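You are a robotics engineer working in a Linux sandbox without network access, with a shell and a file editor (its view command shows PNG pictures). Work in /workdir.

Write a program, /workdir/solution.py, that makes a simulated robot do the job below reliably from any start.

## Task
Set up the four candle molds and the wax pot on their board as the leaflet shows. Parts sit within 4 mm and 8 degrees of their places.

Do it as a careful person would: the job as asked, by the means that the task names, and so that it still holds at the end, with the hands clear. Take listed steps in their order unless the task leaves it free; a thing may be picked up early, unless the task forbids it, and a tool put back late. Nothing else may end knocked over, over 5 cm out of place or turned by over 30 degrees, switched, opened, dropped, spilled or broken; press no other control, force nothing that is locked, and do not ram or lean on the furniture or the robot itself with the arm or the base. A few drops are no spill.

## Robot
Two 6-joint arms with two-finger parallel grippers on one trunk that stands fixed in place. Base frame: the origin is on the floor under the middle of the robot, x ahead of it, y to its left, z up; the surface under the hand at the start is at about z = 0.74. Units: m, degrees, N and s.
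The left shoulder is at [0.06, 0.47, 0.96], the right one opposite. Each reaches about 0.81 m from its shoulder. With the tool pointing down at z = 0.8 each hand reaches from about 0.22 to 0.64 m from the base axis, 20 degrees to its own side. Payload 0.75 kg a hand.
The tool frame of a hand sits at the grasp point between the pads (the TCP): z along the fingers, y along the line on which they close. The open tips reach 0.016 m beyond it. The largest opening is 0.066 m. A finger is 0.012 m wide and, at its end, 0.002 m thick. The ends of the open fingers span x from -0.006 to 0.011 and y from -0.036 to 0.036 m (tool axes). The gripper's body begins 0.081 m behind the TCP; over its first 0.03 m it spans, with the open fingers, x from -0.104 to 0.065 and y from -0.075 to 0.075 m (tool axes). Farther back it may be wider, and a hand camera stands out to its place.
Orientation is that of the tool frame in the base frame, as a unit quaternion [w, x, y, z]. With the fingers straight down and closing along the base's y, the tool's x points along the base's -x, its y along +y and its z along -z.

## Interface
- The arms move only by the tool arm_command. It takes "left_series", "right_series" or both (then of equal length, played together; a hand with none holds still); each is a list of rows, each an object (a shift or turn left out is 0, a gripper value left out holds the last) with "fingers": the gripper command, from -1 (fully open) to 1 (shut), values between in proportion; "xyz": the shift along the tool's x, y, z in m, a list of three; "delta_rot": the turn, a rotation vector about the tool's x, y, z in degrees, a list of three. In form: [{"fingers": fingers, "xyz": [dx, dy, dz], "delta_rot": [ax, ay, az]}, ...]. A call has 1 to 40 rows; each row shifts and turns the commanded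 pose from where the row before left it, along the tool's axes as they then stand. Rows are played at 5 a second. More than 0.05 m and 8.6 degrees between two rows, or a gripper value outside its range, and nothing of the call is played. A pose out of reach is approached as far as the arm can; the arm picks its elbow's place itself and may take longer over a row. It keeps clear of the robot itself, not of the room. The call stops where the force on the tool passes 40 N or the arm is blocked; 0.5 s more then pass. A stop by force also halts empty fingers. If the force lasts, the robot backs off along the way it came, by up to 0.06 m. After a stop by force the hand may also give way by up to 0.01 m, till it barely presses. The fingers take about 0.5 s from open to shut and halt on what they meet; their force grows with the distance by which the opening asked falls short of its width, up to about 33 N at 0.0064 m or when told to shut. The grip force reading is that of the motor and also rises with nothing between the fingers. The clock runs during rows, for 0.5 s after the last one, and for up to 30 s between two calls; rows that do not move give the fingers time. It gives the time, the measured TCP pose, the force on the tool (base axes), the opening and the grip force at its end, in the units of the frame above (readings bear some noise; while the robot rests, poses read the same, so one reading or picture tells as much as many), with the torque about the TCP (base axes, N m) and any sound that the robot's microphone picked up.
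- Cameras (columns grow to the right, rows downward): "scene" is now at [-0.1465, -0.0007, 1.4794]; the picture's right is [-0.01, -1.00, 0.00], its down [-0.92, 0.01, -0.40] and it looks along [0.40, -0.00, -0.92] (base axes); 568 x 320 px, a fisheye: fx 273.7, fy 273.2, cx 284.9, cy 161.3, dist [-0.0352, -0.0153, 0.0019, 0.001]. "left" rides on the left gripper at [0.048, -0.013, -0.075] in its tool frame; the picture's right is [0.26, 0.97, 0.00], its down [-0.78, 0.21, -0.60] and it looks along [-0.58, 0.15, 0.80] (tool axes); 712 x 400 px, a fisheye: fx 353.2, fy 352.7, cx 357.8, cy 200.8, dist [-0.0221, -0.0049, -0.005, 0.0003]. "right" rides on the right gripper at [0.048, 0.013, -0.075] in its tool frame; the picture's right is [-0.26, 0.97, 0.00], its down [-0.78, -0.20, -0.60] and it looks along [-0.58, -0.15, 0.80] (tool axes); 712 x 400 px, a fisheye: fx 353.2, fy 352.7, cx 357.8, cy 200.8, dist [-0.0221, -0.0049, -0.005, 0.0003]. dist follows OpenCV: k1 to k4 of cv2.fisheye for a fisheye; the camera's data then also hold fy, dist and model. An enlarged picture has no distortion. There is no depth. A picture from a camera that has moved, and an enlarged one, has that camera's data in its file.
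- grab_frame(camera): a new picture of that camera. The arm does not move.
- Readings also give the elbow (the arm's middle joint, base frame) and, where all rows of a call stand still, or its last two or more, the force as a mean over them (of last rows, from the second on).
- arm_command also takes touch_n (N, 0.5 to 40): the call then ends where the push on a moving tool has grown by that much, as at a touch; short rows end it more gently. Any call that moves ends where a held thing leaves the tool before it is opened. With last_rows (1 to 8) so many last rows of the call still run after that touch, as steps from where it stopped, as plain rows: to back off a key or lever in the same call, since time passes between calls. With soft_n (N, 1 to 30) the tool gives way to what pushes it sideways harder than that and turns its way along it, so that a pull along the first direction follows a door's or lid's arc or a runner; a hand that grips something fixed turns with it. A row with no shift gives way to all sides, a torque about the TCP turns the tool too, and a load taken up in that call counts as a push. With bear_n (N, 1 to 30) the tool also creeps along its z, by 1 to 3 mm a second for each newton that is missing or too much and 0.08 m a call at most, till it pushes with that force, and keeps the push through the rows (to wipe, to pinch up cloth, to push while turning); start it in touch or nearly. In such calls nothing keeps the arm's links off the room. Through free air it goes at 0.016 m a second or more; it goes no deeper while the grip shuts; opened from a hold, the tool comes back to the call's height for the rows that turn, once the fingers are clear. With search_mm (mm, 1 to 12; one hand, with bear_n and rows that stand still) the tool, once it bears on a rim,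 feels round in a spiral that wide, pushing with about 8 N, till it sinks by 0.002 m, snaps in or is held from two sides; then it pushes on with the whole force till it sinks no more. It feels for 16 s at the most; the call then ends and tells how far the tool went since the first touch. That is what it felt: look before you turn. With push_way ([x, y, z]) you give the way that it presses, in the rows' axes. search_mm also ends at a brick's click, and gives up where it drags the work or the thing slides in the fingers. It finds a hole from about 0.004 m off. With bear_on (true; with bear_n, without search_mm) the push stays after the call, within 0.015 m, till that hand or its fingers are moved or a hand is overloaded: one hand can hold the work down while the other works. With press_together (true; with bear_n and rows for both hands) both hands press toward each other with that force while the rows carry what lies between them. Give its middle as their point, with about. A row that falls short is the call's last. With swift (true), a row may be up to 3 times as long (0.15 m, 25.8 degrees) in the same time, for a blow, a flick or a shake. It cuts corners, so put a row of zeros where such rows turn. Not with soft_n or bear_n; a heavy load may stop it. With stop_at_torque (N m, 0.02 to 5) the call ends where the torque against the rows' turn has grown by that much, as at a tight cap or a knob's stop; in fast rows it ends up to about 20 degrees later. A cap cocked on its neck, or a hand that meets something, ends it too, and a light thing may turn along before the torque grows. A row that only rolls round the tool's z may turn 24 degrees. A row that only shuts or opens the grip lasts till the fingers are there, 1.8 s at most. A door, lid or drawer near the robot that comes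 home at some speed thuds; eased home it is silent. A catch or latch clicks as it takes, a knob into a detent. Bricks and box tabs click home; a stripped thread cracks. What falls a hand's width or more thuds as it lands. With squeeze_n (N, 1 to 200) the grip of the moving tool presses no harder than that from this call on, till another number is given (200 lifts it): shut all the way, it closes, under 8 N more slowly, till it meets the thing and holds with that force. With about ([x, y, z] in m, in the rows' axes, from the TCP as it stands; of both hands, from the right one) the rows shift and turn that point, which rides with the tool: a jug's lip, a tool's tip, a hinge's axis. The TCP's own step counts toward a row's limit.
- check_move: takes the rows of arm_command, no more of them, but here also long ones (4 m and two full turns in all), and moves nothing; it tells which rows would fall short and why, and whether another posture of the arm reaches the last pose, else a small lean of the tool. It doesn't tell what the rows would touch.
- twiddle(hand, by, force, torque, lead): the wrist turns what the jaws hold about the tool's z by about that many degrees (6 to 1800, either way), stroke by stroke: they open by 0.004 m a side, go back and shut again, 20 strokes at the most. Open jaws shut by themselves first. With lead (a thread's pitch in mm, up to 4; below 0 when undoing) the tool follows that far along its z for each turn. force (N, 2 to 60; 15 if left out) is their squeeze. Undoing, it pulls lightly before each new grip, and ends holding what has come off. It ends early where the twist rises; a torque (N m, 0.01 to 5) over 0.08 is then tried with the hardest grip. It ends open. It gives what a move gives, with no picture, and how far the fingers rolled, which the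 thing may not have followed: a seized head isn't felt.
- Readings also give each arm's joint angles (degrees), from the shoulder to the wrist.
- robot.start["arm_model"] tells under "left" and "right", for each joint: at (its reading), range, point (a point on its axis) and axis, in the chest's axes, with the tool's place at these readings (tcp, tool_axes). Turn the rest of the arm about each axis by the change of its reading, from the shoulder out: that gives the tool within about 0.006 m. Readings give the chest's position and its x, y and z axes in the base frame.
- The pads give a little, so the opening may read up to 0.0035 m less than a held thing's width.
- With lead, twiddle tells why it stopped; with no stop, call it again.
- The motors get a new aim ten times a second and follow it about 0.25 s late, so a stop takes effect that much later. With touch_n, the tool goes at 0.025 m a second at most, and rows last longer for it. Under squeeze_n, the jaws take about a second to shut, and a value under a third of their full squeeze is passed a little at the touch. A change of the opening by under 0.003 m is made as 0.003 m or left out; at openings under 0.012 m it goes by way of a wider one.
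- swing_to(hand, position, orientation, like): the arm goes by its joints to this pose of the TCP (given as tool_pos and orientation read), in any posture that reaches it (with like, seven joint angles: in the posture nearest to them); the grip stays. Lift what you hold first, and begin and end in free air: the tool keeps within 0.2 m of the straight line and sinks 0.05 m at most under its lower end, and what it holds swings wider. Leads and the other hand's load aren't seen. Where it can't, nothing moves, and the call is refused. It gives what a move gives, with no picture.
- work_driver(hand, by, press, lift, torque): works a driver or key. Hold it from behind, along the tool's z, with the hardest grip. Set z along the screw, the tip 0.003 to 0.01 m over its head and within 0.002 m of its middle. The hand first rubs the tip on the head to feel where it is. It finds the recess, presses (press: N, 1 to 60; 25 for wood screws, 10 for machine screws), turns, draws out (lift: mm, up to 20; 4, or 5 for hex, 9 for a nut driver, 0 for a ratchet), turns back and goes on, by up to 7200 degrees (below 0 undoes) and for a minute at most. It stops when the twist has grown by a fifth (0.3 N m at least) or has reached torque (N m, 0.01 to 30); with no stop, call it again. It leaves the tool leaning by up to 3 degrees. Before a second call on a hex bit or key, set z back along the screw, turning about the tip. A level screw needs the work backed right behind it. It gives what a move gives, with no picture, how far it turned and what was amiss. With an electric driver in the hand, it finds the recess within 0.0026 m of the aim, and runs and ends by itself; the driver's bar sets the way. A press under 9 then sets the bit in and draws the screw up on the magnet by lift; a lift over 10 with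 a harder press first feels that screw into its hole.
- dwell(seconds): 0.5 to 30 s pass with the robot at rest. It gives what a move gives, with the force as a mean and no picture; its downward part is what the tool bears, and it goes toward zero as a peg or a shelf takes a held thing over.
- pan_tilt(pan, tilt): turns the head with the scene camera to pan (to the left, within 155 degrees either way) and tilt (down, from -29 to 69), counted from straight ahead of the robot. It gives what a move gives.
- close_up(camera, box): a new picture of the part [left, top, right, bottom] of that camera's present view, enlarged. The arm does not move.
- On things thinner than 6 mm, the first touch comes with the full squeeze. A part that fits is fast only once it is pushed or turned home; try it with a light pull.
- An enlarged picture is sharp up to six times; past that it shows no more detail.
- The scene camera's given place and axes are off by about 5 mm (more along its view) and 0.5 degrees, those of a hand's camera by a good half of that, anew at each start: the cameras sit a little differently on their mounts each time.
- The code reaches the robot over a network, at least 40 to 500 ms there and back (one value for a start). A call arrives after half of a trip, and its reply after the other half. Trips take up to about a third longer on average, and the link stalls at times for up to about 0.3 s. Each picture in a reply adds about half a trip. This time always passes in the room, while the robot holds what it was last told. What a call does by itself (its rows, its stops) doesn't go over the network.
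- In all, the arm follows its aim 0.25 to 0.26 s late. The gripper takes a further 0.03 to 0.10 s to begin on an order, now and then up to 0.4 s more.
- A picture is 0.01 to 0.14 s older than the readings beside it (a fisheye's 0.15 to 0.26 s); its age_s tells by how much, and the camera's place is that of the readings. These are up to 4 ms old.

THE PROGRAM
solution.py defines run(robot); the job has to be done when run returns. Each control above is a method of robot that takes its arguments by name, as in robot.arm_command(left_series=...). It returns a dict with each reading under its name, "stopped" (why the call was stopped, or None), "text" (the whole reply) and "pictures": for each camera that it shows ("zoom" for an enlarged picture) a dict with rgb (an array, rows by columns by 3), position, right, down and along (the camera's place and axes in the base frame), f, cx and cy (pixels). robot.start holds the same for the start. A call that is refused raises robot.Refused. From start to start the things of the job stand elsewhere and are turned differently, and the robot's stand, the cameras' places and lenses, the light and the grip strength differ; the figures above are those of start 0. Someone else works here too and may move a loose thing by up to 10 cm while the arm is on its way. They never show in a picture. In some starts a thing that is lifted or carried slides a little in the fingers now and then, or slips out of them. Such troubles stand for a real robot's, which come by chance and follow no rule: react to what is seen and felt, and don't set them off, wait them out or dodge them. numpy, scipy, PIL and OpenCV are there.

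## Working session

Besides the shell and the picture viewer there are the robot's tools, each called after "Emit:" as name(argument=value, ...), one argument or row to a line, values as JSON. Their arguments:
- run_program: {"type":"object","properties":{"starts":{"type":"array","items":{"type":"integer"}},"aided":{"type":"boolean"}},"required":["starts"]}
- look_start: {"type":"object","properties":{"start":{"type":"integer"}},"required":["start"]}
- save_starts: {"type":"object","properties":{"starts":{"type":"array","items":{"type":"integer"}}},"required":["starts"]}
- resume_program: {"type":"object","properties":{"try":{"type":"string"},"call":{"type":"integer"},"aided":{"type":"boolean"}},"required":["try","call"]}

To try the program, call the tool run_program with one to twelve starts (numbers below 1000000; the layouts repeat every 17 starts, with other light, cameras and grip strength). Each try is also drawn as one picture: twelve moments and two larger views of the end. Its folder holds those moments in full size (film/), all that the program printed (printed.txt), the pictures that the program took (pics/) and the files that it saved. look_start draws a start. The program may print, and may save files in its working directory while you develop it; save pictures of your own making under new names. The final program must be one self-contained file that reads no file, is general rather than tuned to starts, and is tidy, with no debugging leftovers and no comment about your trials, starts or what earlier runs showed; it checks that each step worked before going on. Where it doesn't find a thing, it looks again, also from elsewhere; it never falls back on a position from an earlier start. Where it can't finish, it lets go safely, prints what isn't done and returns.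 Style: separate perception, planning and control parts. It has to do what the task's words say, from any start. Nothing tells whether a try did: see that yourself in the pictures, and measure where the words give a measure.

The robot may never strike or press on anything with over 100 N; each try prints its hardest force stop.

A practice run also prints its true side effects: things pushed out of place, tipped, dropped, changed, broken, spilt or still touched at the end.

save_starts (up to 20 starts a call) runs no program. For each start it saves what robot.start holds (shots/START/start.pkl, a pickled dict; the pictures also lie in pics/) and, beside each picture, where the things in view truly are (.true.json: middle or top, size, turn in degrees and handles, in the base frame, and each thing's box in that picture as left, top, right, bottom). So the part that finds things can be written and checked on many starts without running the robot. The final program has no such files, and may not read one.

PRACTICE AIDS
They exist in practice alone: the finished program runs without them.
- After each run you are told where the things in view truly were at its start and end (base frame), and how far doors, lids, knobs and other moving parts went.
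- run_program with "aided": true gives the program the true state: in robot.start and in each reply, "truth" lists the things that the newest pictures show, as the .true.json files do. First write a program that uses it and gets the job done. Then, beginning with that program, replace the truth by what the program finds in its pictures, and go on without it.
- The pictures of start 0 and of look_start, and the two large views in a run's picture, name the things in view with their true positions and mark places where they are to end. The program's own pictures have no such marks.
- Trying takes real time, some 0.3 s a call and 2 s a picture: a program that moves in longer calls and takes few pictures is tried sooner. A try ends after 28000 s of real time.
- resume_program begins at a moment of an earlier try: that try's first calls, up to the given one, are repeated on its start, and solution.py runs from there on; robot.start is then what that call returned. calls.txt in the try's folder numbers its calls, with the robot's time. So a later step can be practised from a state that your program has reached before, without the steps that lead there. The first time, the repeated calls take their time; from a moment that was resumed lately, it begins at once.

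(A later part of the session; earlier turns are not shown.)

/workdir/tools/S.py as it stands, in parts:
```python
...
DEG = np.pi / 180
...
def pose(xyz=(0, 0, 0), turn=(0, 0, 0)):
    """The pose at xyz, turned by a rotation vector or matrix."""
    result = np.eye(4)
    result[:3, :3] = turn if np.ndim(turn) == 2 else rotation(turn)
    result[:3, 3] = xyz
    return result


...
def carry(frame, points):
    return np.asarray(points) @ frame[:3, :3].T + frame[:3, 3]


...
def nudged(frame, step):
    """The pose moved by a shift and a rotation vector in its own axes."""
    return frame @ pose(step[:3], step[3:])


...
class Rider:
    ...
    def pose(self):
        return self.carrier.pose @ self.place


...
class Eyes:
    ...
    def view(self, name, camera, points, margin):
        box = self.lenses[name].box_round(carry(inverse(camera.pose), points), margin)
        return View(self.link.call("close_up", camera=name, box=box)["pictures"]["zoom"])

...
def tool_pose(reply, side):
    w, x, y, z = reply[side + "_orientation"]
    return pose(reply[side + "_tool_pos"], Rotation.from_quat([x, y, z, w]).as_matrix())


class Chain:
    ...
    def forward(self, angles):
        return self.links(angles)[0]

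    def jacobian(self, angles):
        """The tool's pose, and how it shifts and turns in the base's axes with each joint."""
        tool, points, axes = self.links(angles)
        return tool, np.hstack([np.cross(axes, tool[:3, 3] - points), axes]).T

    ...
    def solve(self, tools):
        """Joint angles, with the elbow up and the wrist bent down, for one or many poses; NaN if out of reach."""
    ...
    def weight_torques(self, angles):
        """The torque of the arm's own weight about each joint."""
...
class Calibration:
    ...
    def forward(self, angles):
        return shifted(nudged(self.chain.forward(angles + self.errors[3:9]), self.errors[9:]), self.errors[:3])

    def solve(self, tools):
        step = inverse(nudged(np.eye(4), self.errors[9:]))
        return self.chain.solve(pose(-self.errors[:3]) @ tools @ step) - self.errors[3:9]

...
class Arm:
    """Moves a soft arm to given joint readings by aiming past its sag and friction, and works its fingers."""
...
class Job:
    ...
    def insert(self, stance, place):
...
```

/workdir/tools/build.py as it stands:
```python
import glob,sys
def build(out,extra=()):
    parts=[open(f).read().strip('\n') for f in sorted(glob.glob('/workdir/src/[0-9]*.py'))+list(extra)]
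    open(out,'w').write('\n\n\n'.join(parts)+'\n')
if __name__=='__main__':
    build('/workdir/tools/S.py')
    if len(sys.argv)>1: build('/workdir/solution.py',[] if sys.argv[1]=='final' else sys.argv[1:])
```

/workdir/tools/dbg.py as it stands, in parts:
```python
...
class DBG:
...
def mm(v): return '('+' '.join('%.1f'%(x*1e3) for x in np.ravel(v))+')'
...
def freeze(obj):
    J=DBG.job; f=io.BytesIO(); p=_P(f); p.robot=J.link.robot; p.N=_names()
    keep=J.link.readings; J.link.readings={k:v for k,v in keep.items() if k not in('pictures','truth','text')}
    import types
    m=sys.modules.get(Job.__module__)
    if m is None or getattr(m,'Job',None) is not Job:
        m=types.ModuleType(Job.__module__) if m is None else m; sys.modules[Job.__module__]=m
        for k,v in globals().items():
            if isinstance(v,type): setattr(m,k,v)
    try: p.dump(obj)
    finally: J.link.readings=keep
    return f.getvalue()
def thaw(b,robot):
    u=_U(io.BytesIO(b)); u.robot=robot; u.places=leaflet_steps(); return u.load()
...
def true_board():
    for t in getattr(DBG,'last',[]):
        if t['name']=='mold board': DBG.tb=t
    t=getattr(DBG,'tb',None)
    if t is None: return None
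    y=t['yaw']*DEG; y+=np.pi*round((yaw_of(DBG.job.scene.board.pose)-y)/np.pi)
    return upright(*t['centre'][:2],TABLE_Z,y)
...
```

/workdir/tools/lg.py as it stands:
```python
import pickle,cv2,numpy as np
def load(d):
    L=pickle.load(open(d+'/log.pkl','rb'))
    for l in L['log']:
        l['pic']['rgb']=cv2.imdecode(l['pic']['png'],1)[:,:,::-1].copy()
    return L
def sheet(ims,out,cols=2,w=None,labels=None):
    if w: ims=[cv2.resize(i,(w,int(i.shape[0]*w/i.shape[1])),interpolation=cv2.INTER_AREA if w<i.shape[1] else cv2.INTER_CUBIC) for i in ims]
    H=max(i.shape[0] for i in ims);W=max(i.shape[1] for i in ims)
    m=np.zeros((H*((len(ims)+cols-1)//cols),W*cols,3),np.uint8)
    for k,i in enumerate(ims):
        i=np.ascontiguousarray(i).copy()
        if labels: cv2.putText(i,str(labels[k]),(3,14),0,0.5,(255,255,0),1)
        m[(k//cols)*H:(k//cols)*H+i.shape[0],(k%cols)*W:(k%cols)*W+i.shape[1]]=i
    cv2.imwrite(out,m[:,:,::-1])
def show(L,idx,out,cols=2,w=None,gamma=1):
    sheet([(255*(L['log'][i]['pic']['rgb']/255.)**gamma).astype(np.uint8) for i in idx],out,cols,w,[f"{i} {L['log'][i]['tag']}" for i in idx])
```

```bash
cd /workdir/runs/014_start17; cut -c1-330 trace.txt | sed -n '121,200p' | grep -v 'settle\|lower True'; cat > /workdir/tools/ov.py <<'E'
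import sys,glob,cv2,numpy as np
from lg import sheet
# ov.py run cols width n1 n2 ...  (prefix r for raw picture)
d=glob.glob('/workdir/runs/%s*'%sys.argv[1])[0];ims=[]
for a in sys.argv[4:]:
    if a[0]=='r': im=(255*(cv2.imread(glob.glob(d+'/pics/%03d_*.png'%int(a[1:]))[0])/255.)**0.7).astype(np.uint8)
    else: im=cv2.imread(glob.glob(d+'/ov/%04d_*.jpg'%int(a))[0])
    ims.append(im[:,:,::-1])
sheet(ims,'/workdir/view/a.png',int(sys.argv[2]),int(sys.argv[3]),sys.argv[4:])
E
cd /workdir/tools; python3 ov.py 014 3 500 56 59 85 108 154 156; python3 -c "
import cv2;print(cv2.imread('/workdir/runs/014_start17/pics/056_zoom.png').shape)"
```

```text
 183  333.8     lower False n1 off(0.8 -1.3 11.1) @(-121.3 0.7 17.6)(-0.1 -0.0 90.4) F[-1  2  0]
 184  333.8     WATCH l dT(-0.0 0.1 0.5)0.0 L0.73/221 dh(-4.7 0.7 0.8)(0.5 3.0 -0.2) @(-122.1 -4.1 18.8)(0.3 3.0 90.2) ERR (-0.2 -2.2 -3.2) yaw 0.2 tilt 3.0/1 b1.00/241 0.2s 
 185  335.1     set_fingers 18.0 -> 18.0 g0.0 F[-1  1  0]
 187  337.5     WATCH l dT(-0.7 0.2 0.3)0.4 b0.84/255 | narrow 0.69/148 @(-121.8 -4.4 18.8)(0.0 2.4 91.2) ERR (0.8 -3.1 10.8) yaw 1.2 tilt 2.4/0 0.1s 
 187  337.5 fill narrow panel (-177.3 0.0 8.0)
 187  337.5   take l lean0 c0.0 w4 q[11 28 92 -2 60 18]
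 189  341.4     FIND_PART l dT(-0.1 -0.1 1.8)0.0 | narrow 0.92/235 @(-345.9 30.6 3.9)(0.2 0.0 86.2) ERR (-1.1 -0.6 -0.1) yaw 0.2 tilt 0.2/0 0.2s 
 194  349.3     set_fingers 0.0 -> 3.0 g32.8 F[-1  0  1]
 196  351.9     CHECK_LOAD l dT(0.0 0.0 0.0)0.0 L0.91/214 dh(0.4 -0.1 -1.3)(-0.3 0.2 0.1) @(-346.4 29.9 36.4)(-0.1 0.3 86.5) ERR (-0.7 -0.1 -1.6) yaw 0.5 tilt 0.3/0 0.2s 
 196  351.9   insert l lean0 c0.0 w4 q[31 36 76 -3 68 41]
 198  358.6     WATCH l dT(-0.2 -0.5 0.3)0.1 L0.75/217 dh(-0.8 -0.4 -1.7)(-0.1 -0.3 1.1) @(-177.4 0.1 118.3)(0.1 -0.2 91.2) ERR (0.6 -0.6 1.3) yaw 1.2 tilt 0.2/1 b0.87/103 | wide p 0.61/87 @(-148.8 27.2 6.8)(-0.9 -0.1 -0.3) ERR (0.1 -2.6 -1.2) yaw -0.3 tilt 0.9/1 | wide p 0.79/114 @(-148.0 -28.2 8.1)(-0.9 0.6 -1.3) ERR (1.8 -1.3
 201  361.9     WATCH l dT(-0.1 0.4 0.1)0.1 L0.82/217 dh(1.1 0.5 -2.5)(0.4 -0.4 -1.0) @(-179.1 1.0 107.8)(0.5 -0.3 89.4) ERR (0.3 -0.0 -1.2) yaw 0.4 tilt 0.6/0 b0.91/124 | wide p 0.63/93 @(-149.1 27.1 6.8)(-0.6 -0.0 -0.2) ERR (0.2 -2.7 -1.2) yaw -0.2 tilt 0.6/1 | wide p 0.73/110 @(-148.2 -28.4 8.1)(-0.8 0.7 -1.3) ERR (1.7 -1.4 0
 207  369.3     WATCH l dT(0.2 -0.4 0.1)0.0 L0.81/219 dh(-0.5 -0.2 -0.8)(-0.3 0.4 0.4) @(-176.3 0.4 109.5)(-0.4 0.3 90.5) ERR (0.3 0.2 -2.5) yaw 0.5 tilt 0.5/0 b1.00/82 | wide p 0.54/69 @(-149.1 27.2 6.8)(-0.6 -0.0 -0.2) ERR (0.2 -2.7 -1.2) yaw -0.2 tilt 0.6/1 | wide p 0.75/109 @(-148.2 -28.4 8.1)(-0.8 0.7 -1.5) ERR (1.7 -1.4 0.
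 221  392.2     lower False n6 off(1.0 -0.0 3.3) @(-176.9 0.9 34.3)(-0.1 -0.1 90.3) F[-7  3  0]
 222  392.2     WATCH l dT(-1.4 0.3 0.0)0.1 L0.65/130 dh(5.5 0.2 -1.3)(0.3 -7.4 0.4) @(-177.7 4.9 33.0)(0.3 -7.4 90.6) ERR (-0.6 -3.0 -3.4) yaw 0.6 tilt 7.4/0 b0.98/50 0.2s 
 229  401.5     WATCH l dT(0.8 0.3 -0.5)0.1 L0.91/215 dh(-0.1 -0.9 0.5)(-0.7 4.5 -1.3) @(-177.2 -0.7 32.1)(-0.5 4.7 88.7) ERR (-1.1 -1.1 -4.0) yaw -0.3 tilt 4.7/5 b1.00/45 0.2s 
 239  415.6     WATCH l dT(0.1 -0.3 -0.2)0.0 L0.98/127 dh(7.5 1.5 0.2)(0.9 -6.7 -1.0) @(-178.8 7.8 5.7)(0.8 -6.5 89.1) ERR (-1.2 1.6 -3.7) yaw -0.9 tilt 6.6/0 b1.00/49 0.2s 
 240  417.2     set_fingers 18.0 -> 18.0 g0.2 F[-4  2 -1]
 242  419.4     WATCH l dT(-0.5 0.1 1.1)0.0 b0.95/86 | narrow 0.93/83 @(-178.8 8.1 5.7)(0.8 -6.1 89.5) ERR (-0.2 2.2 -2.6) yaw -0.5 tilt 6.1/0 0.1s 
 242  419.4 fill collar (-150.0 0.0 98.0)
 242  419.4   take l lean5 c0.1 w25 q[ 44  27 112   1  45  34]
 243  420.8     set_fingers 39.0 -> 39.0 g0.1 F[-7  4 -1]
 245  424.5     FIND_PART l dT(-0.0 -0.0 -0.2)0.2 | collar 0.77/417 @(-196.4 -198.2 -0.0)(0.0 0.0 73.8) ERR (0.4 -0.7 -0.4) yaw -0.2 tilt 0.0/0 0.2s 
 248  429.2     set_fingers 0.0 -> 24.0 g33.3 F[-1  1  2]
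 250  431.8     CHECK_LOAD l dT(0.0 0.0 0.0)0.0 L0.71/373 dh(0.4 -0.1 0.3)(-0.2 -0.3 -0.0) @(-197.0 -196.9 34.9)(-0.3 -0.3 73.9) ERR (0.5 -1.5 -0.5) yaw -0.1 tilt 0.4/0 0.2s 
 250  431.8   insert l lean5 c1.0 w25 q[ 29  32  80   2  66 127]
 253  444.8     WATCH l dT(0.0 0.0 0.0)0.0 L0.36/359 dh(0.0 0.0 -0.0)(0.2 -0.2 0.1) @(-151.8 -0.3 120.3)(0.4 0.7 180.0) ERR (-0.0 -1.0 -1.1) yaw -0.0 tilt 0.8/0 b0.00/0 | wide p 0.00/6 @(-149.1 27.2 6.8)(-0.6 -0.0 -0.2) ERR (0.2 -2.7 -1.2) yaw -0.2 tilt 0.6/2 | wide p 0.29/48 @(-148.1 -28.2 8.0)(-0.6 1.2 -1.9) ERR (2.1 0.2 0.0) 
 253  444.8 Traceback (most recent call last):
  File "solution.py", line 1865, in run
    DBG.job=Job(robot); DBG.last=robot.start.get('truth') or []; DBG.job.run()
                                                                 ~~~~~~~~~~~^^
  File "solution.py", line 1567, in run
    self.fill(place)
    ~~~~~~~~~^^^^^^^
  File "solution.py", line 1839, in g
    try: r=f(self,*a,**k)
           ~^^^^^^^^^^^^^
  File "solution.py", line 1606, in fill
    self.insert(plan.put, place)
    ~~~~~~~~~~~^^^^^^^^^^^^^^^^^
  File "solution.py", line 1839, in g
    try: r=f(self,*a,**k)
           ~^^^^^^^^^^^^^
  File "solution.py", line 1685, in insert
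    self.eyes.watch(arm, raised(seat, gate)[:3, 3], guides)
    ~~~~~~~~~~~~~~~^^^^^^^^^^^^^^^^^^^^^^^^^^^^^^^^^^^^^^^^
  File "solution.py", line 1809, in g
    res=f(self,*a,**k); return res
  File "solution.py", line 1026, in watch
    raise Trouble("the board isn't where it was")
<run_path>.Trouble: the board isn't where it was
[ WARN:0@0.012] global loadsave.cpp:275 findDecoder imread_('/workdir/runs/014_start17/pics/056_zoom.png'): can't open/read file: check file path/integrity
Traceback (most recent call last):
  File "<string>", line 2, in <module>
    import cv2;print(cv2.imread('/workdir/runs/014_start17/pics/056_zoom.png').shape)
                     ^^^^^^^^^^^^^^^^^^^^^^^^^^^^^^^^^^^^^^^^^^^^^^^^^^^^^^^^^^^^^^^
AttributeError: 'NoneType' object has no attribute 'shape'
```

View /workdir/view/a.png

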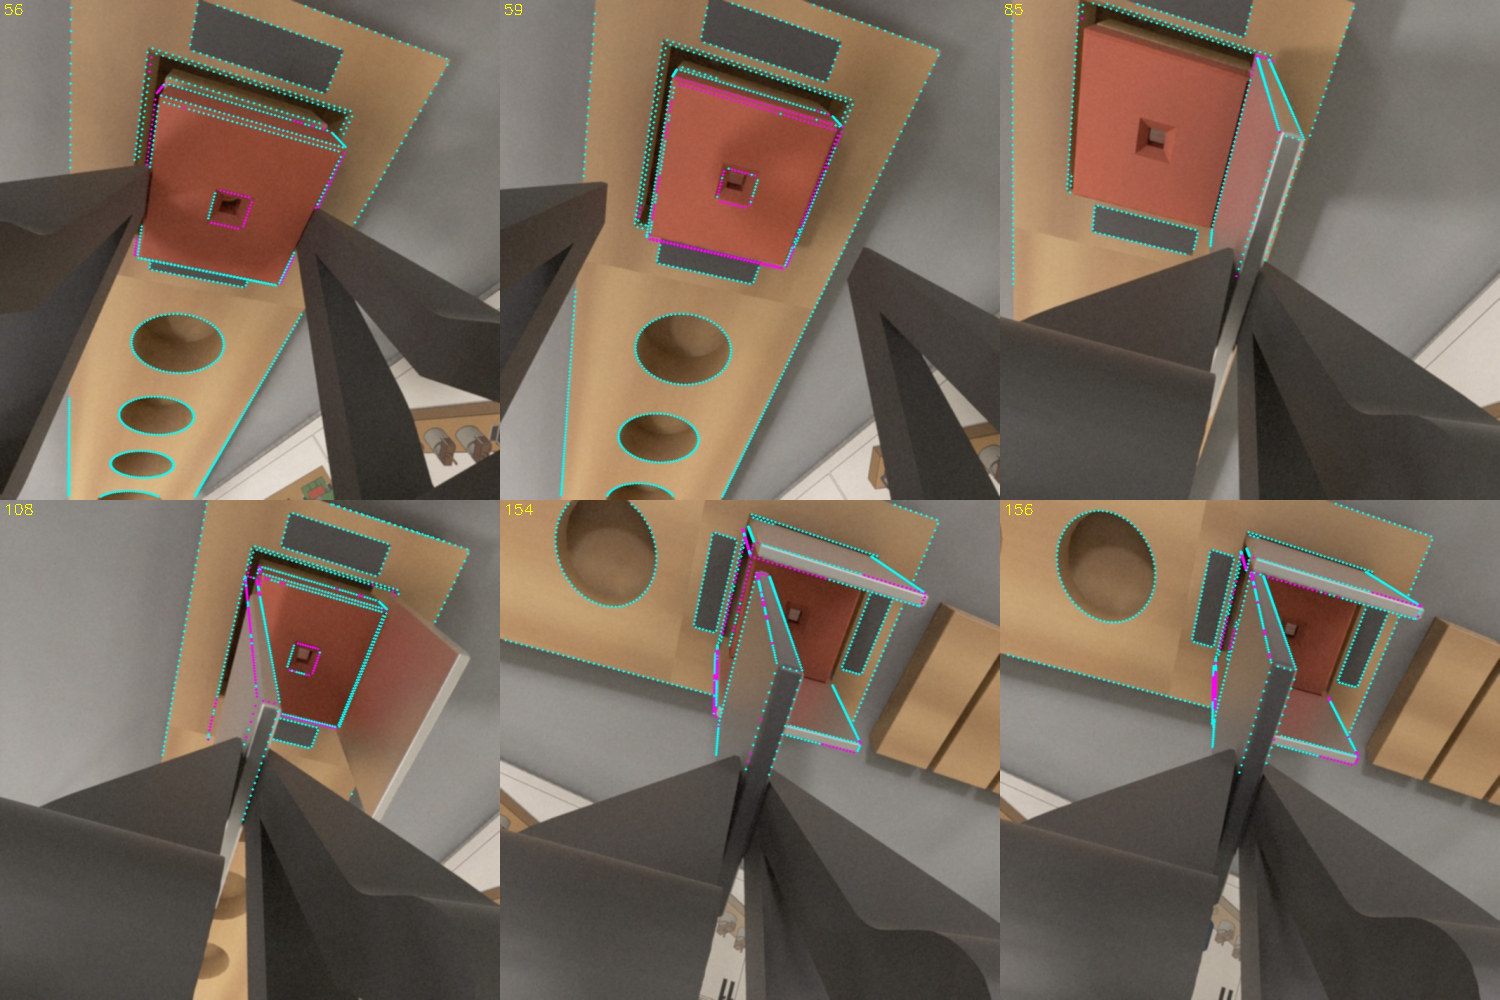

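```bash
cd /workdir/tools; ls ../runs/014_start17/pics | head -20; ls ../runs/014_start17/pics | wc -l; python3 ov.py 014 3 500 184 198 222 245 250 253;  python3 -c "
import cv2;print(cv2.imread('/workdir/runs/014_start17/ov/0253_watch.jpg').shape)"; du -sh ../runs/014_start17/*
```

```text
000_left.json
000_left.png
000_right.json
000_right.png
000_scene.json
000_scene.png
003_zoom.json
003_zoom.png
008_zoom.json
008_zoom.png
010_scene.json
010_scene.png
011_zoom.json
011_zoom.png
012_zoom.json
012_zoom.png
013_zoom.json
013_zoom.png
016_zoom.json
016_zoom.png
124
(712, 712, 3)
1.1M	../runs/014_start17/calls.pkl
8.0K	../runs/014_start17/calls.txt
2.2M	../runs/014_start17/film
1.2M	../runs/014_start17/film.png
4.4M	../runs/014_start17/ov
42M	../runs/014_start17/pics
4.0K	../runs/014_start17/printed.txt
1.6M	../runs/014_start17/snap
92K	../runs/014_start17/solution.py
20K	../runs/014_start17/trace.txt
```

View /workdir/view/a.png

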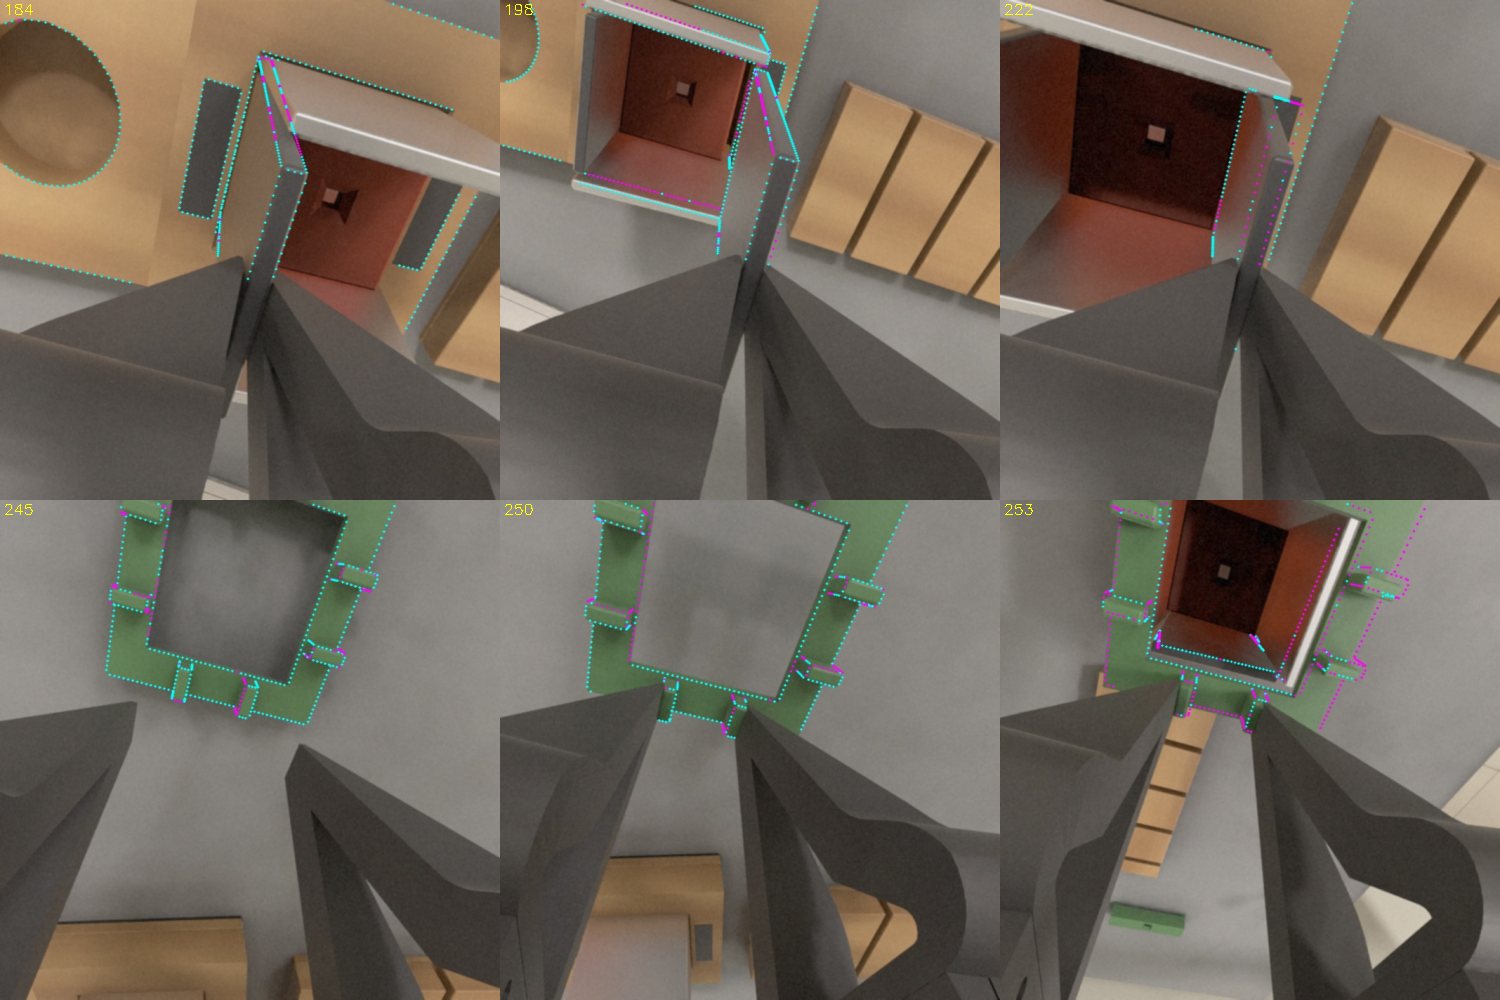

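```bash
cd /workdir/tools; export OMP_NUM_THREADS=1 OPENBLAS_NUM_THREADS=1; cat > rp.py <<'E'
import sys,glob,pickle,json,os,types
sys.path.insert(0,'/workdir/tools')
import build;build.build('/workdir/tools/SD.py',['/workdir/tools/dbg.py'])
from SD import *
import SD
from lg import sheet
class Run:
    Refused=RuntimeError
    def __init__(s,name):
        s.d=glob.glob('/workdir/runs/%s*'%name)[0];s.log=pickle.load(open(s.d+'/calls.pkl','rb'))
        s.pics=sorted(glob.glob(s.d+'/pics/*_zoom.png'));s.zi={};k=0
        for i,(n,a,e) in enumerate(s.log):
            if n=='close_up': s.zi[i]=k;k+=1
        s.i=0
    def reply(s,i):
        n,a,e=s.log[i];e=dict(e);e['pictures']={c:dict(p) for c,p in e['pictures'].items()}
        for c,p in e['pictures'].items():
            p['rgb']=(cv2.imdecode(p['png'],1) if p.get('png') is not None else cv2.imread(s.pics[s.zi[i]] if c=='zoom' else s.d+'/pics/000_%s.png'%c))[:,:,::-1].copy()
        return e
    def __getattr__(s,name):
        if name.startswith('_') or name=='start': raise AttributeError(name)
        def f(**a):
            assert s.log[s.i][0]==name,(s.i,s.log[s.i][0],name);s.i+=1;return s.reply(s.i-1)
        return f
    def state(s,n):
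        f=glob.glob(s.d+'/snap/%04d_*.pkl'%n);f=[x for x in f if 'fill' not in x][0]
        J,a,k=thaw(open(f,'rb').read(),s);s.i=n-1;DBG.job=J;DBG.n=n-1;DBG.out=sys.stdout;DBG.snap=False
        for m,_,e in s.log[:n]:
            if e.get('truth'):
                DBG.last=e['truth'];true_board() if J.scene.board else None
        return J,os.path.basename(f)[5:-4],a,k
    def redo(s,n):
        J,name,a,k=s.state(n);os.chdir('/workdir/tools')
        try: getattr(J.eyes,name)(*a,**k)
        except Trouble as e: print('   trouble',e)
        return J
E
cat > t22.py <<'E'
from rp import *
R=Run('014');J,_,a,k=R.state(47);arm=J.arms[0];aim=None;q0=None
for i,(n,a,e) in enumerate(R.log):
    if n=='swing_to' and a['hand']=='left':
        w,x,y,z=a['orientation'];aim=pose(a['position'],Rotation.from_quat([x,y,z,w]).as_matrix())
    if n=='arm_command' and 'left_series' in a:
        us=[]
        for r in a['left_series']:
            if 'xyz' in r: aim=nudged(aim,np.r_[r['xyz'],np.array(r['delta_rot'])*DEG]);us.append(arm.chain.solve(aim))
        T=tool_pose(e,'left');q=arm.chain.solve(T)
        if us and any(lo<=i+1<=hi for lo,hi in((45,54),(74,83),(155,162))):
            g=arm.chain.weight_torques(q);want=us[-1]+Arm.SOFTNESS*g
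            d=carry(T,(0,0,.1))-carry(arm.chain.forward(want),(0,0,.1))
            print(i+1,len(us),'req',(want-q0)/DEG,'lead',(us[-2]-us[-1])/DEG,'err',(q-want)/DEG,mm(d))
        q0=q
E
python3 t22.py
```

```text
45 4 req [ 0.54  1.18 -0.09 -1.97 -0.75  2.09] lead [ 0.11  0.73  0.07 -0.05 -0.5   0.04] err [ 0.1   0.12 -0.06 -0.03  0.31  0.27] (-1.9 0.3 -0.7)
46 4 req [-0.1  -0.12  0.06  0.02 -0.31 -0.27] lead [-0.14 -1.18 -0.    0.   -0.63 -0.53] err [ 0.07 -0.07 -0.06  0.02 -0.1  -0.17] (0.6 -1.4 0.9)
48 4 req [-0.1  -0.02  0.22 -0.02 -0.08  0.07] lead [-0.16  0.    0.47 -0.06  0.    0.  ] err [ 0.11  0.07 -0.1   0.12  0.27  0.14] (-1.7 -0.8 -0.1)
49 4 req [-0.11 -0.07  0.1  -0.12 -0.27 -0.14] lead [-0.2  -1.14  0.5  -0.13 -0.56 -0.46] err [-0.02  0.01  0.01  0.01 -0.15  0.07] (0.5 -0.3 -0.1)
50 4 req [ 0.02 -0.01 -0.01 -0.01  0.15 -0.07] lead [ 0.08  0.    0.09  0.   -0.1  -0.  ] err [-0.02  0.    0.01  0.01 -0.13  0.16] (0.5 -0.3 -0.0)
51 4 req [ 0.02 -0.   -0.01 -0.01  0.13 -0.16] lead [ 0.1   0.    0.06  0.   -0.01 -0.51] err [-0.01 -0.03  0.05  0.01 -0.15 -0.16] (0.4 -0.3 0.1)
52 4 req [ 0.01  0.03 -0.05 -0.01  0.15  0.16] lead [ 0.13  0.68  0.02 -0.    0.09 -0.1 ] err [-0.01 -0.01 -0.06  0.    0.06 -0.  ] (0.1 -0.1 0.4)
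53 4 req [ 0.01  0.01  0.06 -0.   -0.06  0.  ] lead [ 0.15  0.69  0.   -0.    0.    0.  ] err [-0.01  0.07 -0.19  0.12  0.35  0.01] (-0.9 -0.0 0.3)
54 5 req [ 0.01  0.62  0.37 -0.14 -1.21  0.03] lead [ 0.17  0.66  0.47 -0.16 -0.46 -0.  ] err [ 0.11 -0.   -0.24 -0.13  0.23  0.11] (0.3 -0.8 1.2)
74 4 req [-0.03  0.1   1.8   0.22 -1.96 -1.85] lead [-0.    0.57  0.67  0.16 -0.41 -0.39] err [ 0.    0.1  -0.06  0.09  0.26  0.04] (-1.4 0.2 -0.6)
75 4 req [-0.   -0.1   0.06 -0.09 -0.26 -0.04] lead [ 0.12 -1.16  0.   -0.11 -0.52 -0.  ] err [ 0.    0.02 -0.02  0.04 -0.18  0.05] (0.6 -0.8 -0.1)
77 4 req [-0.02 -0.33  0.31  0.08  0.09 -0.38] lead [-0.   -1.16  0.68  0.    0.09 -0.42] err [ 0.04  0.26 -0.21 -0.08 -0.11  0.15] (0.9 -0.6 -1.3)
78 4 req [-0.04 -0.26  0.21  0.08  0.11 -0.15] lead [-0.   -1.28  0.76  0.    0.17 -0.51] err [ 0.06  0.31 -0.33 -0.12  0.17 -0.31] (0.1 -0.2 -1.2)
79 4 req [-0.06 -0.31  0.33  0.12 -0.17  0.31] lead [-0.22 -1.43  0.9   0.1  -0.41 -0.14] err [ 0.05  0.19 -0.08 -0.07 -0.29  0.09] (1.1 -1.0 -1.3)
80 4 req [-0.05 -0.19  0.08  0.07  0.29 -0.09] lead [-0.23 -1.51  0.92  0.    0.11 -0.37] err [ 0.05 -0.01  0.04 -0.05 -0.33 -0.07] (1.1 -1.1 -0.1)
81 4 req [-0.05  0.01 -0.04  0.05  0.33  0.07] lead [-0.24  0.53  0.06 -0.    0.26  0.  ] err [ 0.04  0.04 -0.03 -0.1   0.03  0.15] (-0.1 0.1 -0.2)
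82 4 req [-0.04 -0.04  0.03  0.1  -0.03 -0.15] lead [-0.   -1.5  -0.    0.12  0.   -0.35] err [ 0.03  0.05 -0.2  -0.08  0.08 -0.02] (0.5 -0.3 0.6)
83 5 req [-0.03  0.29  0.94  0.08 -1.16  0.01] lead [ 0.    0.52  0.88 -0.   -0.26 -0.  ] err [ 0.02 -0.04 -0.02 -0.01  0.23 -0.08] (-1.0 0.3 0.5)
155 4 req [-0.92  0.22  1.12  1.94 -1.16 -1.18] lead [-0.22  0.61  1.49  0.11 -0.88 -0.46] err [ 0.1   0.14  0.06 -0.03  0.03  0.02] (-1.3 -0.5 -1.6)
157 4 req [-0.03 -0.29  0.36 -0.13 -0.45 -0.15] lead [ 0.   -1.49  1.44  0.09 -0.87 -0.49] err [ 0.05  0.11 -0.13  0.08 -0.03 -0.05] (-0.3 -1.3 -0.4)
158 4 req [-0.05 -0.11  0.13 -0.08  0.03  0.05] lead [-0.26 -1.54  1.49 -0.   -0.26  0.  ] err [ 0.05  0.11 -0.38 -0.01  0.31  0.28] (-0.4 -0.7 1.0)
159 4 req [-0.05 -0.11  0.38  0.01 -0.31 -0.28] lead [-0.27 -1.58  1.64  0.   -0.83 -0.49] err [ 0.03  0.11 -0.29 -0.01  0.21  0.04] (-0.3 -0.6 0.5)
160 4 req [-0.03 -0.11  0.29  0.01 -0.21 -0.04] lead [ 0.   -1.63  1.77 -0.   -0.92  0.  ] err [ 0.02  0.11 -0.11 -0.01  0.03  0.15] (-0.2 -0.5 -0.5)
161 4 req [-0.02 -0.11  0.11  0.01 -0.03 -0.15] lead [ 0.   -1.68  1.81  0.    0.   -0.53] err [-0.02  0.01 -0.06  0.05  0.32 -0.24] (-1.5 0.4 0.2)
162 4 req [ 0.02 -0.01  0.06 -0.05 -0.32  0.24] lead [ 0.14 -0.    0.   -0.   -0.91 -0.1 ] err [ 0.03  0.01 -0.63  0.02  0.32 -0.2 ] (0.7 -1.5 3.2)
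```

```bash
cd /workdir/tools; export OMP_NUM_THREADS=1 OPENBLAS_NUM_THREADS=1; cat > t23.py <<'E'
from rp import *
def joints(R,side='left'):
    J,_,a,k=R.state(13);arm=J.arms[side=='right'];aim=None;D=[];q0=None
    for i,(n,a,e) in enumerate(R.log):
        us=[]
        if n=='swing_to' and a['hand']==side:
            w,x,y,z=a['orientation'];aim=pose(a['position'],Rotation.from_quat([x,y,z,w]).as_matrix());us=[arm.chain.solve(aim)]
        if n=='arm_command' and side+'_series' in a:
            for r in a[side+'_series']:
                if 'xyz' in r: aim=nudged(aim,np.r_[r['xyz'],np.array(r['delta_rot'])*DEG]);us.append(arm.chain.solve(aim))
        if us:
            T=tool_pose(e,side);q=arm.chain.solve(T);_,Jc=arm.chain.jacobian(q)
            tau=Jc.T@np.r_[e[side+'_wrist_force'],e[side+'_moment']]
            D.append(dict(i=i+1,us=np.array(us),q=q,q0=q0,tau=tau,g=arm.chain.weight_torques(q),e=e));q0=q
    return arm,D
if __name__=='__main__':
  R=Run('014');arm,D=joints(R)
  U=np.array([(d['us'][-1]-d['q'])/DEG for d in D]);G=np.array([d['g'] for d in D]);T=np.array([d['tau'] for d in D])
  for j in range(6):
    A=np.c_[G[:,j],T[:,j],np.ones(len(D))];c=np.linalg.lstsq(A,U[:,j],rcond=None)[0];print(j,c.round(3),'res',np.std(U[:,j]-A@c).round(3),'g',G[:,j].mean().round(2),'tau',T[:,j].mean().round(2),T[:,j].std().round(2))
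  for d in D:
    if any(lo<=d['i']<=hi for lo,hi in((45,54),(74,83),(155,164))): print(d['i'],'u-q',(d['us'][-1]-d['q'])/DEG,'tau',d['tau'],'g',d['g'][1:5])
  print(R.log[161][2]['text'])
E
python3 t23.py
```

```text
0 [ 0.   -0.04 -0.03] res 0.074 g 0.0 tau -0.03 0.3
1 [-0.17 -0.01  0.28] res 0.202 g 7.64 tau 0.82 0.51
2 [ 0.23 -0.04 -1.07] res 0.276 g 3.26 tau 1.36 0.88
3 [-0.74 -0.15  0.01] res 0.101 g 0.02 tau 0.01 0.12
4 [ 0.96 -0.1  -0.06] res 0.224 g 0.01 tau 0.72 0.56
5 [-9.82 -0.21 -0.01] res 0.157 g -0.0 tau 0.0 0.02
45 u-q [-0.1  -1.19 -0.4   0.02 -0.32 -0.27] tau [-0.7   0.43  0.91 -0.22  0.55 -0.01] g [8.12 3.08 0.02 0.01]
46 u-q [-0.07 -1.01 -0.41 -0.02  0.09  0.17] tau [0.12 0.3  0.44 0.11 0.15 0.04] g [8.12 3.09 0.02 0.02]
48 u-q [-0.11 -1.14 -0.36 -0.13 -0.28 -0.14] tau [-0.17  0.79  0.68 -0.06  0.26 -0.02] g [8.11 3.08 0.02 0.01]
49 u-q [ 0.02 -1.08 -0.48 -0.02  0.14 -0.07] tau [-0.36  0.8   1.07  0.    0.45  0.06] g [8.11 3.09 0.02 0.02]
50 u-q [ 0.02 -1.07 -0.47 -0.02  0.12 -0.15] tau [ 0.12  0.89  1.1   0.13  0.43 -0.  ] g [8.11 3.09 0.02 0.02]
51 u-q [ 0.01 -1.04 -0.51 -0.02  0.14  0.16] tau [ 0.43  0.48  0.38  0.14  0.17 -0.03] g [8.11 3.09 0.02 0.02]
52 u-q [ 0.01 -1.06 -0.4  -0.01 -0.06  0.01] tau [0.34 0.24 0.28 0.14 0.15 0.01] g [8.11 3.09 0.02 0.02]
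53 u-q [ 0.01 -1.14 -0.28 -0.13 -0.35 -0.01] tau [ 0.2  -0.09  0.42  0.02  0.39 -0.03] g [8.11 3.09 0.02 0.01]
54 u-q [-0.11 -1.07 -0.22  0.12 -0.24 -0.11] tau [0.3  0.58 1.08 0.2  0.54 0.02] g [8.13 3.07 0.02 0.02]
74 u-q [-0.   -1.19 -0.45 -0.08 -0.27 -0.04] tau [ 0.09  1.42  2.14  0.12  1.19 -0.02] g [ 8.27  3.4  -0.01  0.02]
75 u-q [-0.   -1.12 -0.49 -0.03  0.17 -0.05] tau [-0.08  0.86  0.88 -0.07  0.32  0.  ] g [ 8.27  3.4  -0.01  0.02]
77 u-q [-0.04 -1.35 -0.3   0.09  0.1  -0.15] tau [ 0.11  1.13  0.65 -0.   -0.02 -0.03] g [ 8.26  3.4  -0.01  0.02]
78 u-q [-0.06 -1.4  -0.18  0.12 -0.18  0.31] tau [-0.31  0.49  0.53 -0.12  0.22  0.02] g [ 8.26  3.4  -0.01  0.02]
79 u-q [-0.05 -1.28 -0.43  0.07  0.28 -0.09] tau [ 0.28  0.63 -0.39  0.07 -0.71  0.  ] g [ 8.26  3.4  -0.01  0.02]
80 u-q [-0.05 -1.08 -0.55  0.05  0.32  0.07] tau [ 0.22  0.01 -0.28  0.05 -0.27 -0.01] g [ 8.24  3.4  -0.01  0.02]
81 u-q [-0.04 -1.13 -0.48  0.1  -0.04 -0.15] tau [-0.2   1.1   1.15 -0.1   0.48 -0.03] g [ 8.24  3.4  -0.01  0.02]
82 u-q [-0.03 -1.14 -0.32  0.09 -0.09  0.02] tau [0.04 0.58 0.69 0.03 0.33 0.01] g [ 8.25  3.4  -0.01  0.02]
83 u-q [-0.02 -1.05 -0.49  0.02 -0.24  0.08] tau [0.18 1.38 2.06 0.07 1.21 0.01] g [ 8.25  3.39 -0.01  0.02]
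155 u-q [-0.1  -1.22 -0.58  0.   -0.03 -0.02] tau [ 0.03  0.98  1.07 -0.    0.6   0.03] g [8.23 3.45 0.05 0.01]
157 u-q [-0.05 -1.2  -0.39 -0.11  0.02  0.05] tau [-0.17  1.02  1.91 -0.02  1.32 -0.03] g [8.23 3.46 0.05 0.02]
158 u-q [-0.05 -1.19 -0.14 -0.02 -0.32 -0.28] tau [-0.23  1.4   2.36  0.01  1.58  0.02] g [8.23 3.46 0.05 0.02]
159 u-q [-0.03 -1.19 -0.23 -0.02 -0.22 -0.04] tau [-0.01  1.36  2.03  0.05  1.27  0.  ] g [8.23 3.46 0.05 0.02]
160 u-q [-0.02 -1.2  -0.41 -0.02 -0.04 -0.15] tau [ 0.25  1.57  2.11  0.16  1.19 -0.01] g [8.23 3.46 0.05 0.02]
161 u-q [ 0.02 -1.09 -0.46 -0.08 -0.33  0.24] tau [-0.32  1.47  1.97 -0.1   1.23 -0.01] g [8.22 3.45 0.05 0.02]
162 u-q [-0.03 -1.09  0.11 -0.04 -0.33  0.2 ] tau [-0.5   0.6   1.41 -0.2   1.05  0.02] g [8.22 3.46 0.05 0.02]
163 u-q [-0.01 -1.06 -0.37 -0.11 -0.14  0.19] tau [ 0.08  1.46  2.24  0.12  1.4  -0.01] g [8.22 3.46 0.05 0.02]
164 u-q [-0.03 -1.39 -0.07 -0.01 -0.34  0.03] tau [-0.16  1.59  2.08 -0.03  1.15  0.01] g [8.24 3.45 0.05 0.02]
t: 302.9
left_tool_pos: [0.5019, 0.1659, 0.9588]
left_orientation: [0.015, -0.083, 0.996, 0.018]
left_wrist_force: [-4.2, 4.0, -1.3]
left_moment: [-0.02, -0.11, 0.01]
left_width: 0.003
left_gripper_force: 33.1
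left_joint angles: [35.5, 39.4, 0.0, 49.8, -2.7, 90.8, 45.0]
left_elbow: [0.252, 0.333, 1.1539]
right_tool_pos: [0.3018, -0.5628, 1.0289]
right_orientation: [0.002, 0.002, 1.0, 0.001]
right_wrist_force: [0.2, 0.0, 0.3]
right_moment: [0.0, -0.04, 0.06]
right_width: 0.066
right_gripper_force: 0.1
right_joint angles: [-21.2, -18.7, 0.0, 115.3, 0.1, 83.3, -21.0]
right_elbow: [0.0231, -0.456, 1.263]
left joints allow a turn about the tool's z of: [220.0, -130.0]
chest position: [-0.0002, 0.0001, 0.9601]
chest axes: [[1.0, 0.0, 0.0], [0.0, 1.0, 0.0], [0.0, 0.0, 1.0]]
head pan, tilt: [-0.1, 50.0]
```

```bash
cd /workdir/tools; cat exp5.py exp6.py exp7.py; ls ../runs/01[0-2]_start1 ../runs/009_start1
```

```text
import os
def run(robot):
    x=X(robot)
    try: body(x)
    finally: x.save()
def body(x):
    mode=int(os.getcwd().split('start')[-1])//17
    kw=[{},{'soft_n':30},{'touch_n':40},{'swift':True},None,{}][mode]
    h='left';c=x.ch[h]
    def tag(t): x.moves[-1]['tag']=t
    def step(T,t):
        if kw is None:
            q=Rotation.from_matrix(T[:3,:3]).as_quat()
            x.r=x.robot.swing_to(hand=h,position=T[:3,3].tolist(),orientation=[q[3],q[0],q[1],q[2]]);x.aim[h]=T
            x.moves.append(dict(h=h,path=np.array([T]),r=x.r))
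        else: x.play(h,[T]*(1 if mode!=5 else 8),**kw)
        tag(t)
    x.go('right',shifted(DOWN,(0.35,-0.45,1.0)))
    T=shifted(DOWN,(0.5,0.17,0.92));x.go(h,T);q0=c.solve(T);rad=np.array([0.826,-0.563,0])
    for s in np.r_[np.arange(1,6),np.arange(4,-6,-1),np.arange(-4,1)]: step(T@pose(turn=(0,0,s*0.6*DEG)),'spin')
    for s in np.r_[np.arange(1,9),np.arange(7,-9,-1),np.arange(-7,1)]: step(shifted(T,rad*s*MM),'rad')
    for s in np.r_[np.arange(1,21),np.arange(19,-1,-1)]: step(raised(T,-s*1.5*MM),'down')
    for s in range(4):
        step(raised(T,0.02),'A');step(T,'B')
    x.r=x.robot.dwell(seconds=5);x.moves.append(dict(h=h,path=np.array([T]),r=x.r));tag('dwell')
def run(robot):
    x=X(robot)
    try: body(x)
    finally: x.save()
def body(x):
    h='left';c=x.ch[h]
    def tag(t): x.moves[-1]['tag']=t
    def swing(T,t):
        q=Rotation.from_matrix(T[:3,:3]).as_quat()
        x.r=x.robot.swing_to(hand=h,position=T[:3,3].tolist(),orientation=[q[3],q[0],q[1],q[2]]);x.aim[h]=T
        x.moves.append(dict(h=h,path=np.array([T]),r=x.r));tag(t)
    x.go('right',shifted(DOWN,(0.35,-0.45,1.0)))
    T=shifted(DOWN,(0.5,0.17,0.92));swing(T,'swing')
    for k in range(8): x.play(h,[T]);tag('zero')
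    for k in range(14): x.play(h,[raised(T,1e-5*(k%2-0.5))]);tag('tiny')
    for k in range(14): x.play(h,[raised(T,2e-4*(k%2-0.5))]);tag('0.2mm')
    for k in range(14): x.play(h,[raised(T,1.5e-3*(k%2-0.5))]);tag('1.5mm')
    for k in range(14): x.play(h,[T@pose(turn=(0,0,2*DEG*(k%2-0.5)))]);tag('2deg')
    for k in range(8): x.play(h,[raised(T,1.5e-3*(i%2-0.5)) for i in range(9)]+[T]);tag('buzz')
    for k in range(4): x.r=x.robot.dwell(seconds=3);x.moves.append(dict(h=h,path=np.array([T]),r=x.r));tag('dwell')
def run(robot):
    x=X(robot)
    try: body(x)
    finally: x.save()
def body(x):
    for h,s in(('left',1),('right',-1)):
        x.go(h,raised(x.aim[h],0.06));x.go(h,shifted(DOWN,(0.30,0.56*s,1.03)))
    x.r=x.robot.pan_tilt(pan=0,tilt=50)
    x.shot('scene',None,'raw')
    p=x.log[-1]['pic'];C=camera_pose(p)
    def pix(P):
        v=carry(inverse(C),P);r=np.hypot(v[:,0],v[:,1]);t=np.arctan2(r,v[:,2])
        t=t*(1+sum(k*t**(2*i+2) for i,k in enumerate(p['dist'])))
        return v[:,:2]/r[:,None]*t[:,None]*[p['f'],p['fy']]+[p['cx'],p['cy']]
    for lo,hi in((0.16,0.66),(-0.28,0.32),(-0.64,-0.14)):
        u=pix(np.array([(a,b,c) for a in(0.24,0.78) for b in(lo,hi) for c in(0.74,0.8)]))
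        m=(u.max(0)+u.min(0))/2;w=(u.max(0)-u.min(0)).max()/2
        x.shot('scene',[int(m[0]-w),int(m[1]-w),int(m[0]-w)+int(2*w),int(m[1]-w)+int(2*w)],'zoom')
    x.shot('scene',[194,0,374,180],'leaflet')
    for h in('left','right'): x.shot(h,[157,0,557,400],'fingers')
../runs/009_start1:
calls.txt
film
film.png
pics
printed.txt
solution.py

../runs/010_start1:
calls.txt
film
film.png
log.pkl
pics
printed.txt
solution.py

../runs/011_start1:
calls.txt
film
film.png
log.pkl
pics
printed.txt
solution.py

../runs/012_start1:
calls.txt
film
film.png
log.pkl
pics
printed.txt
solution.py
```

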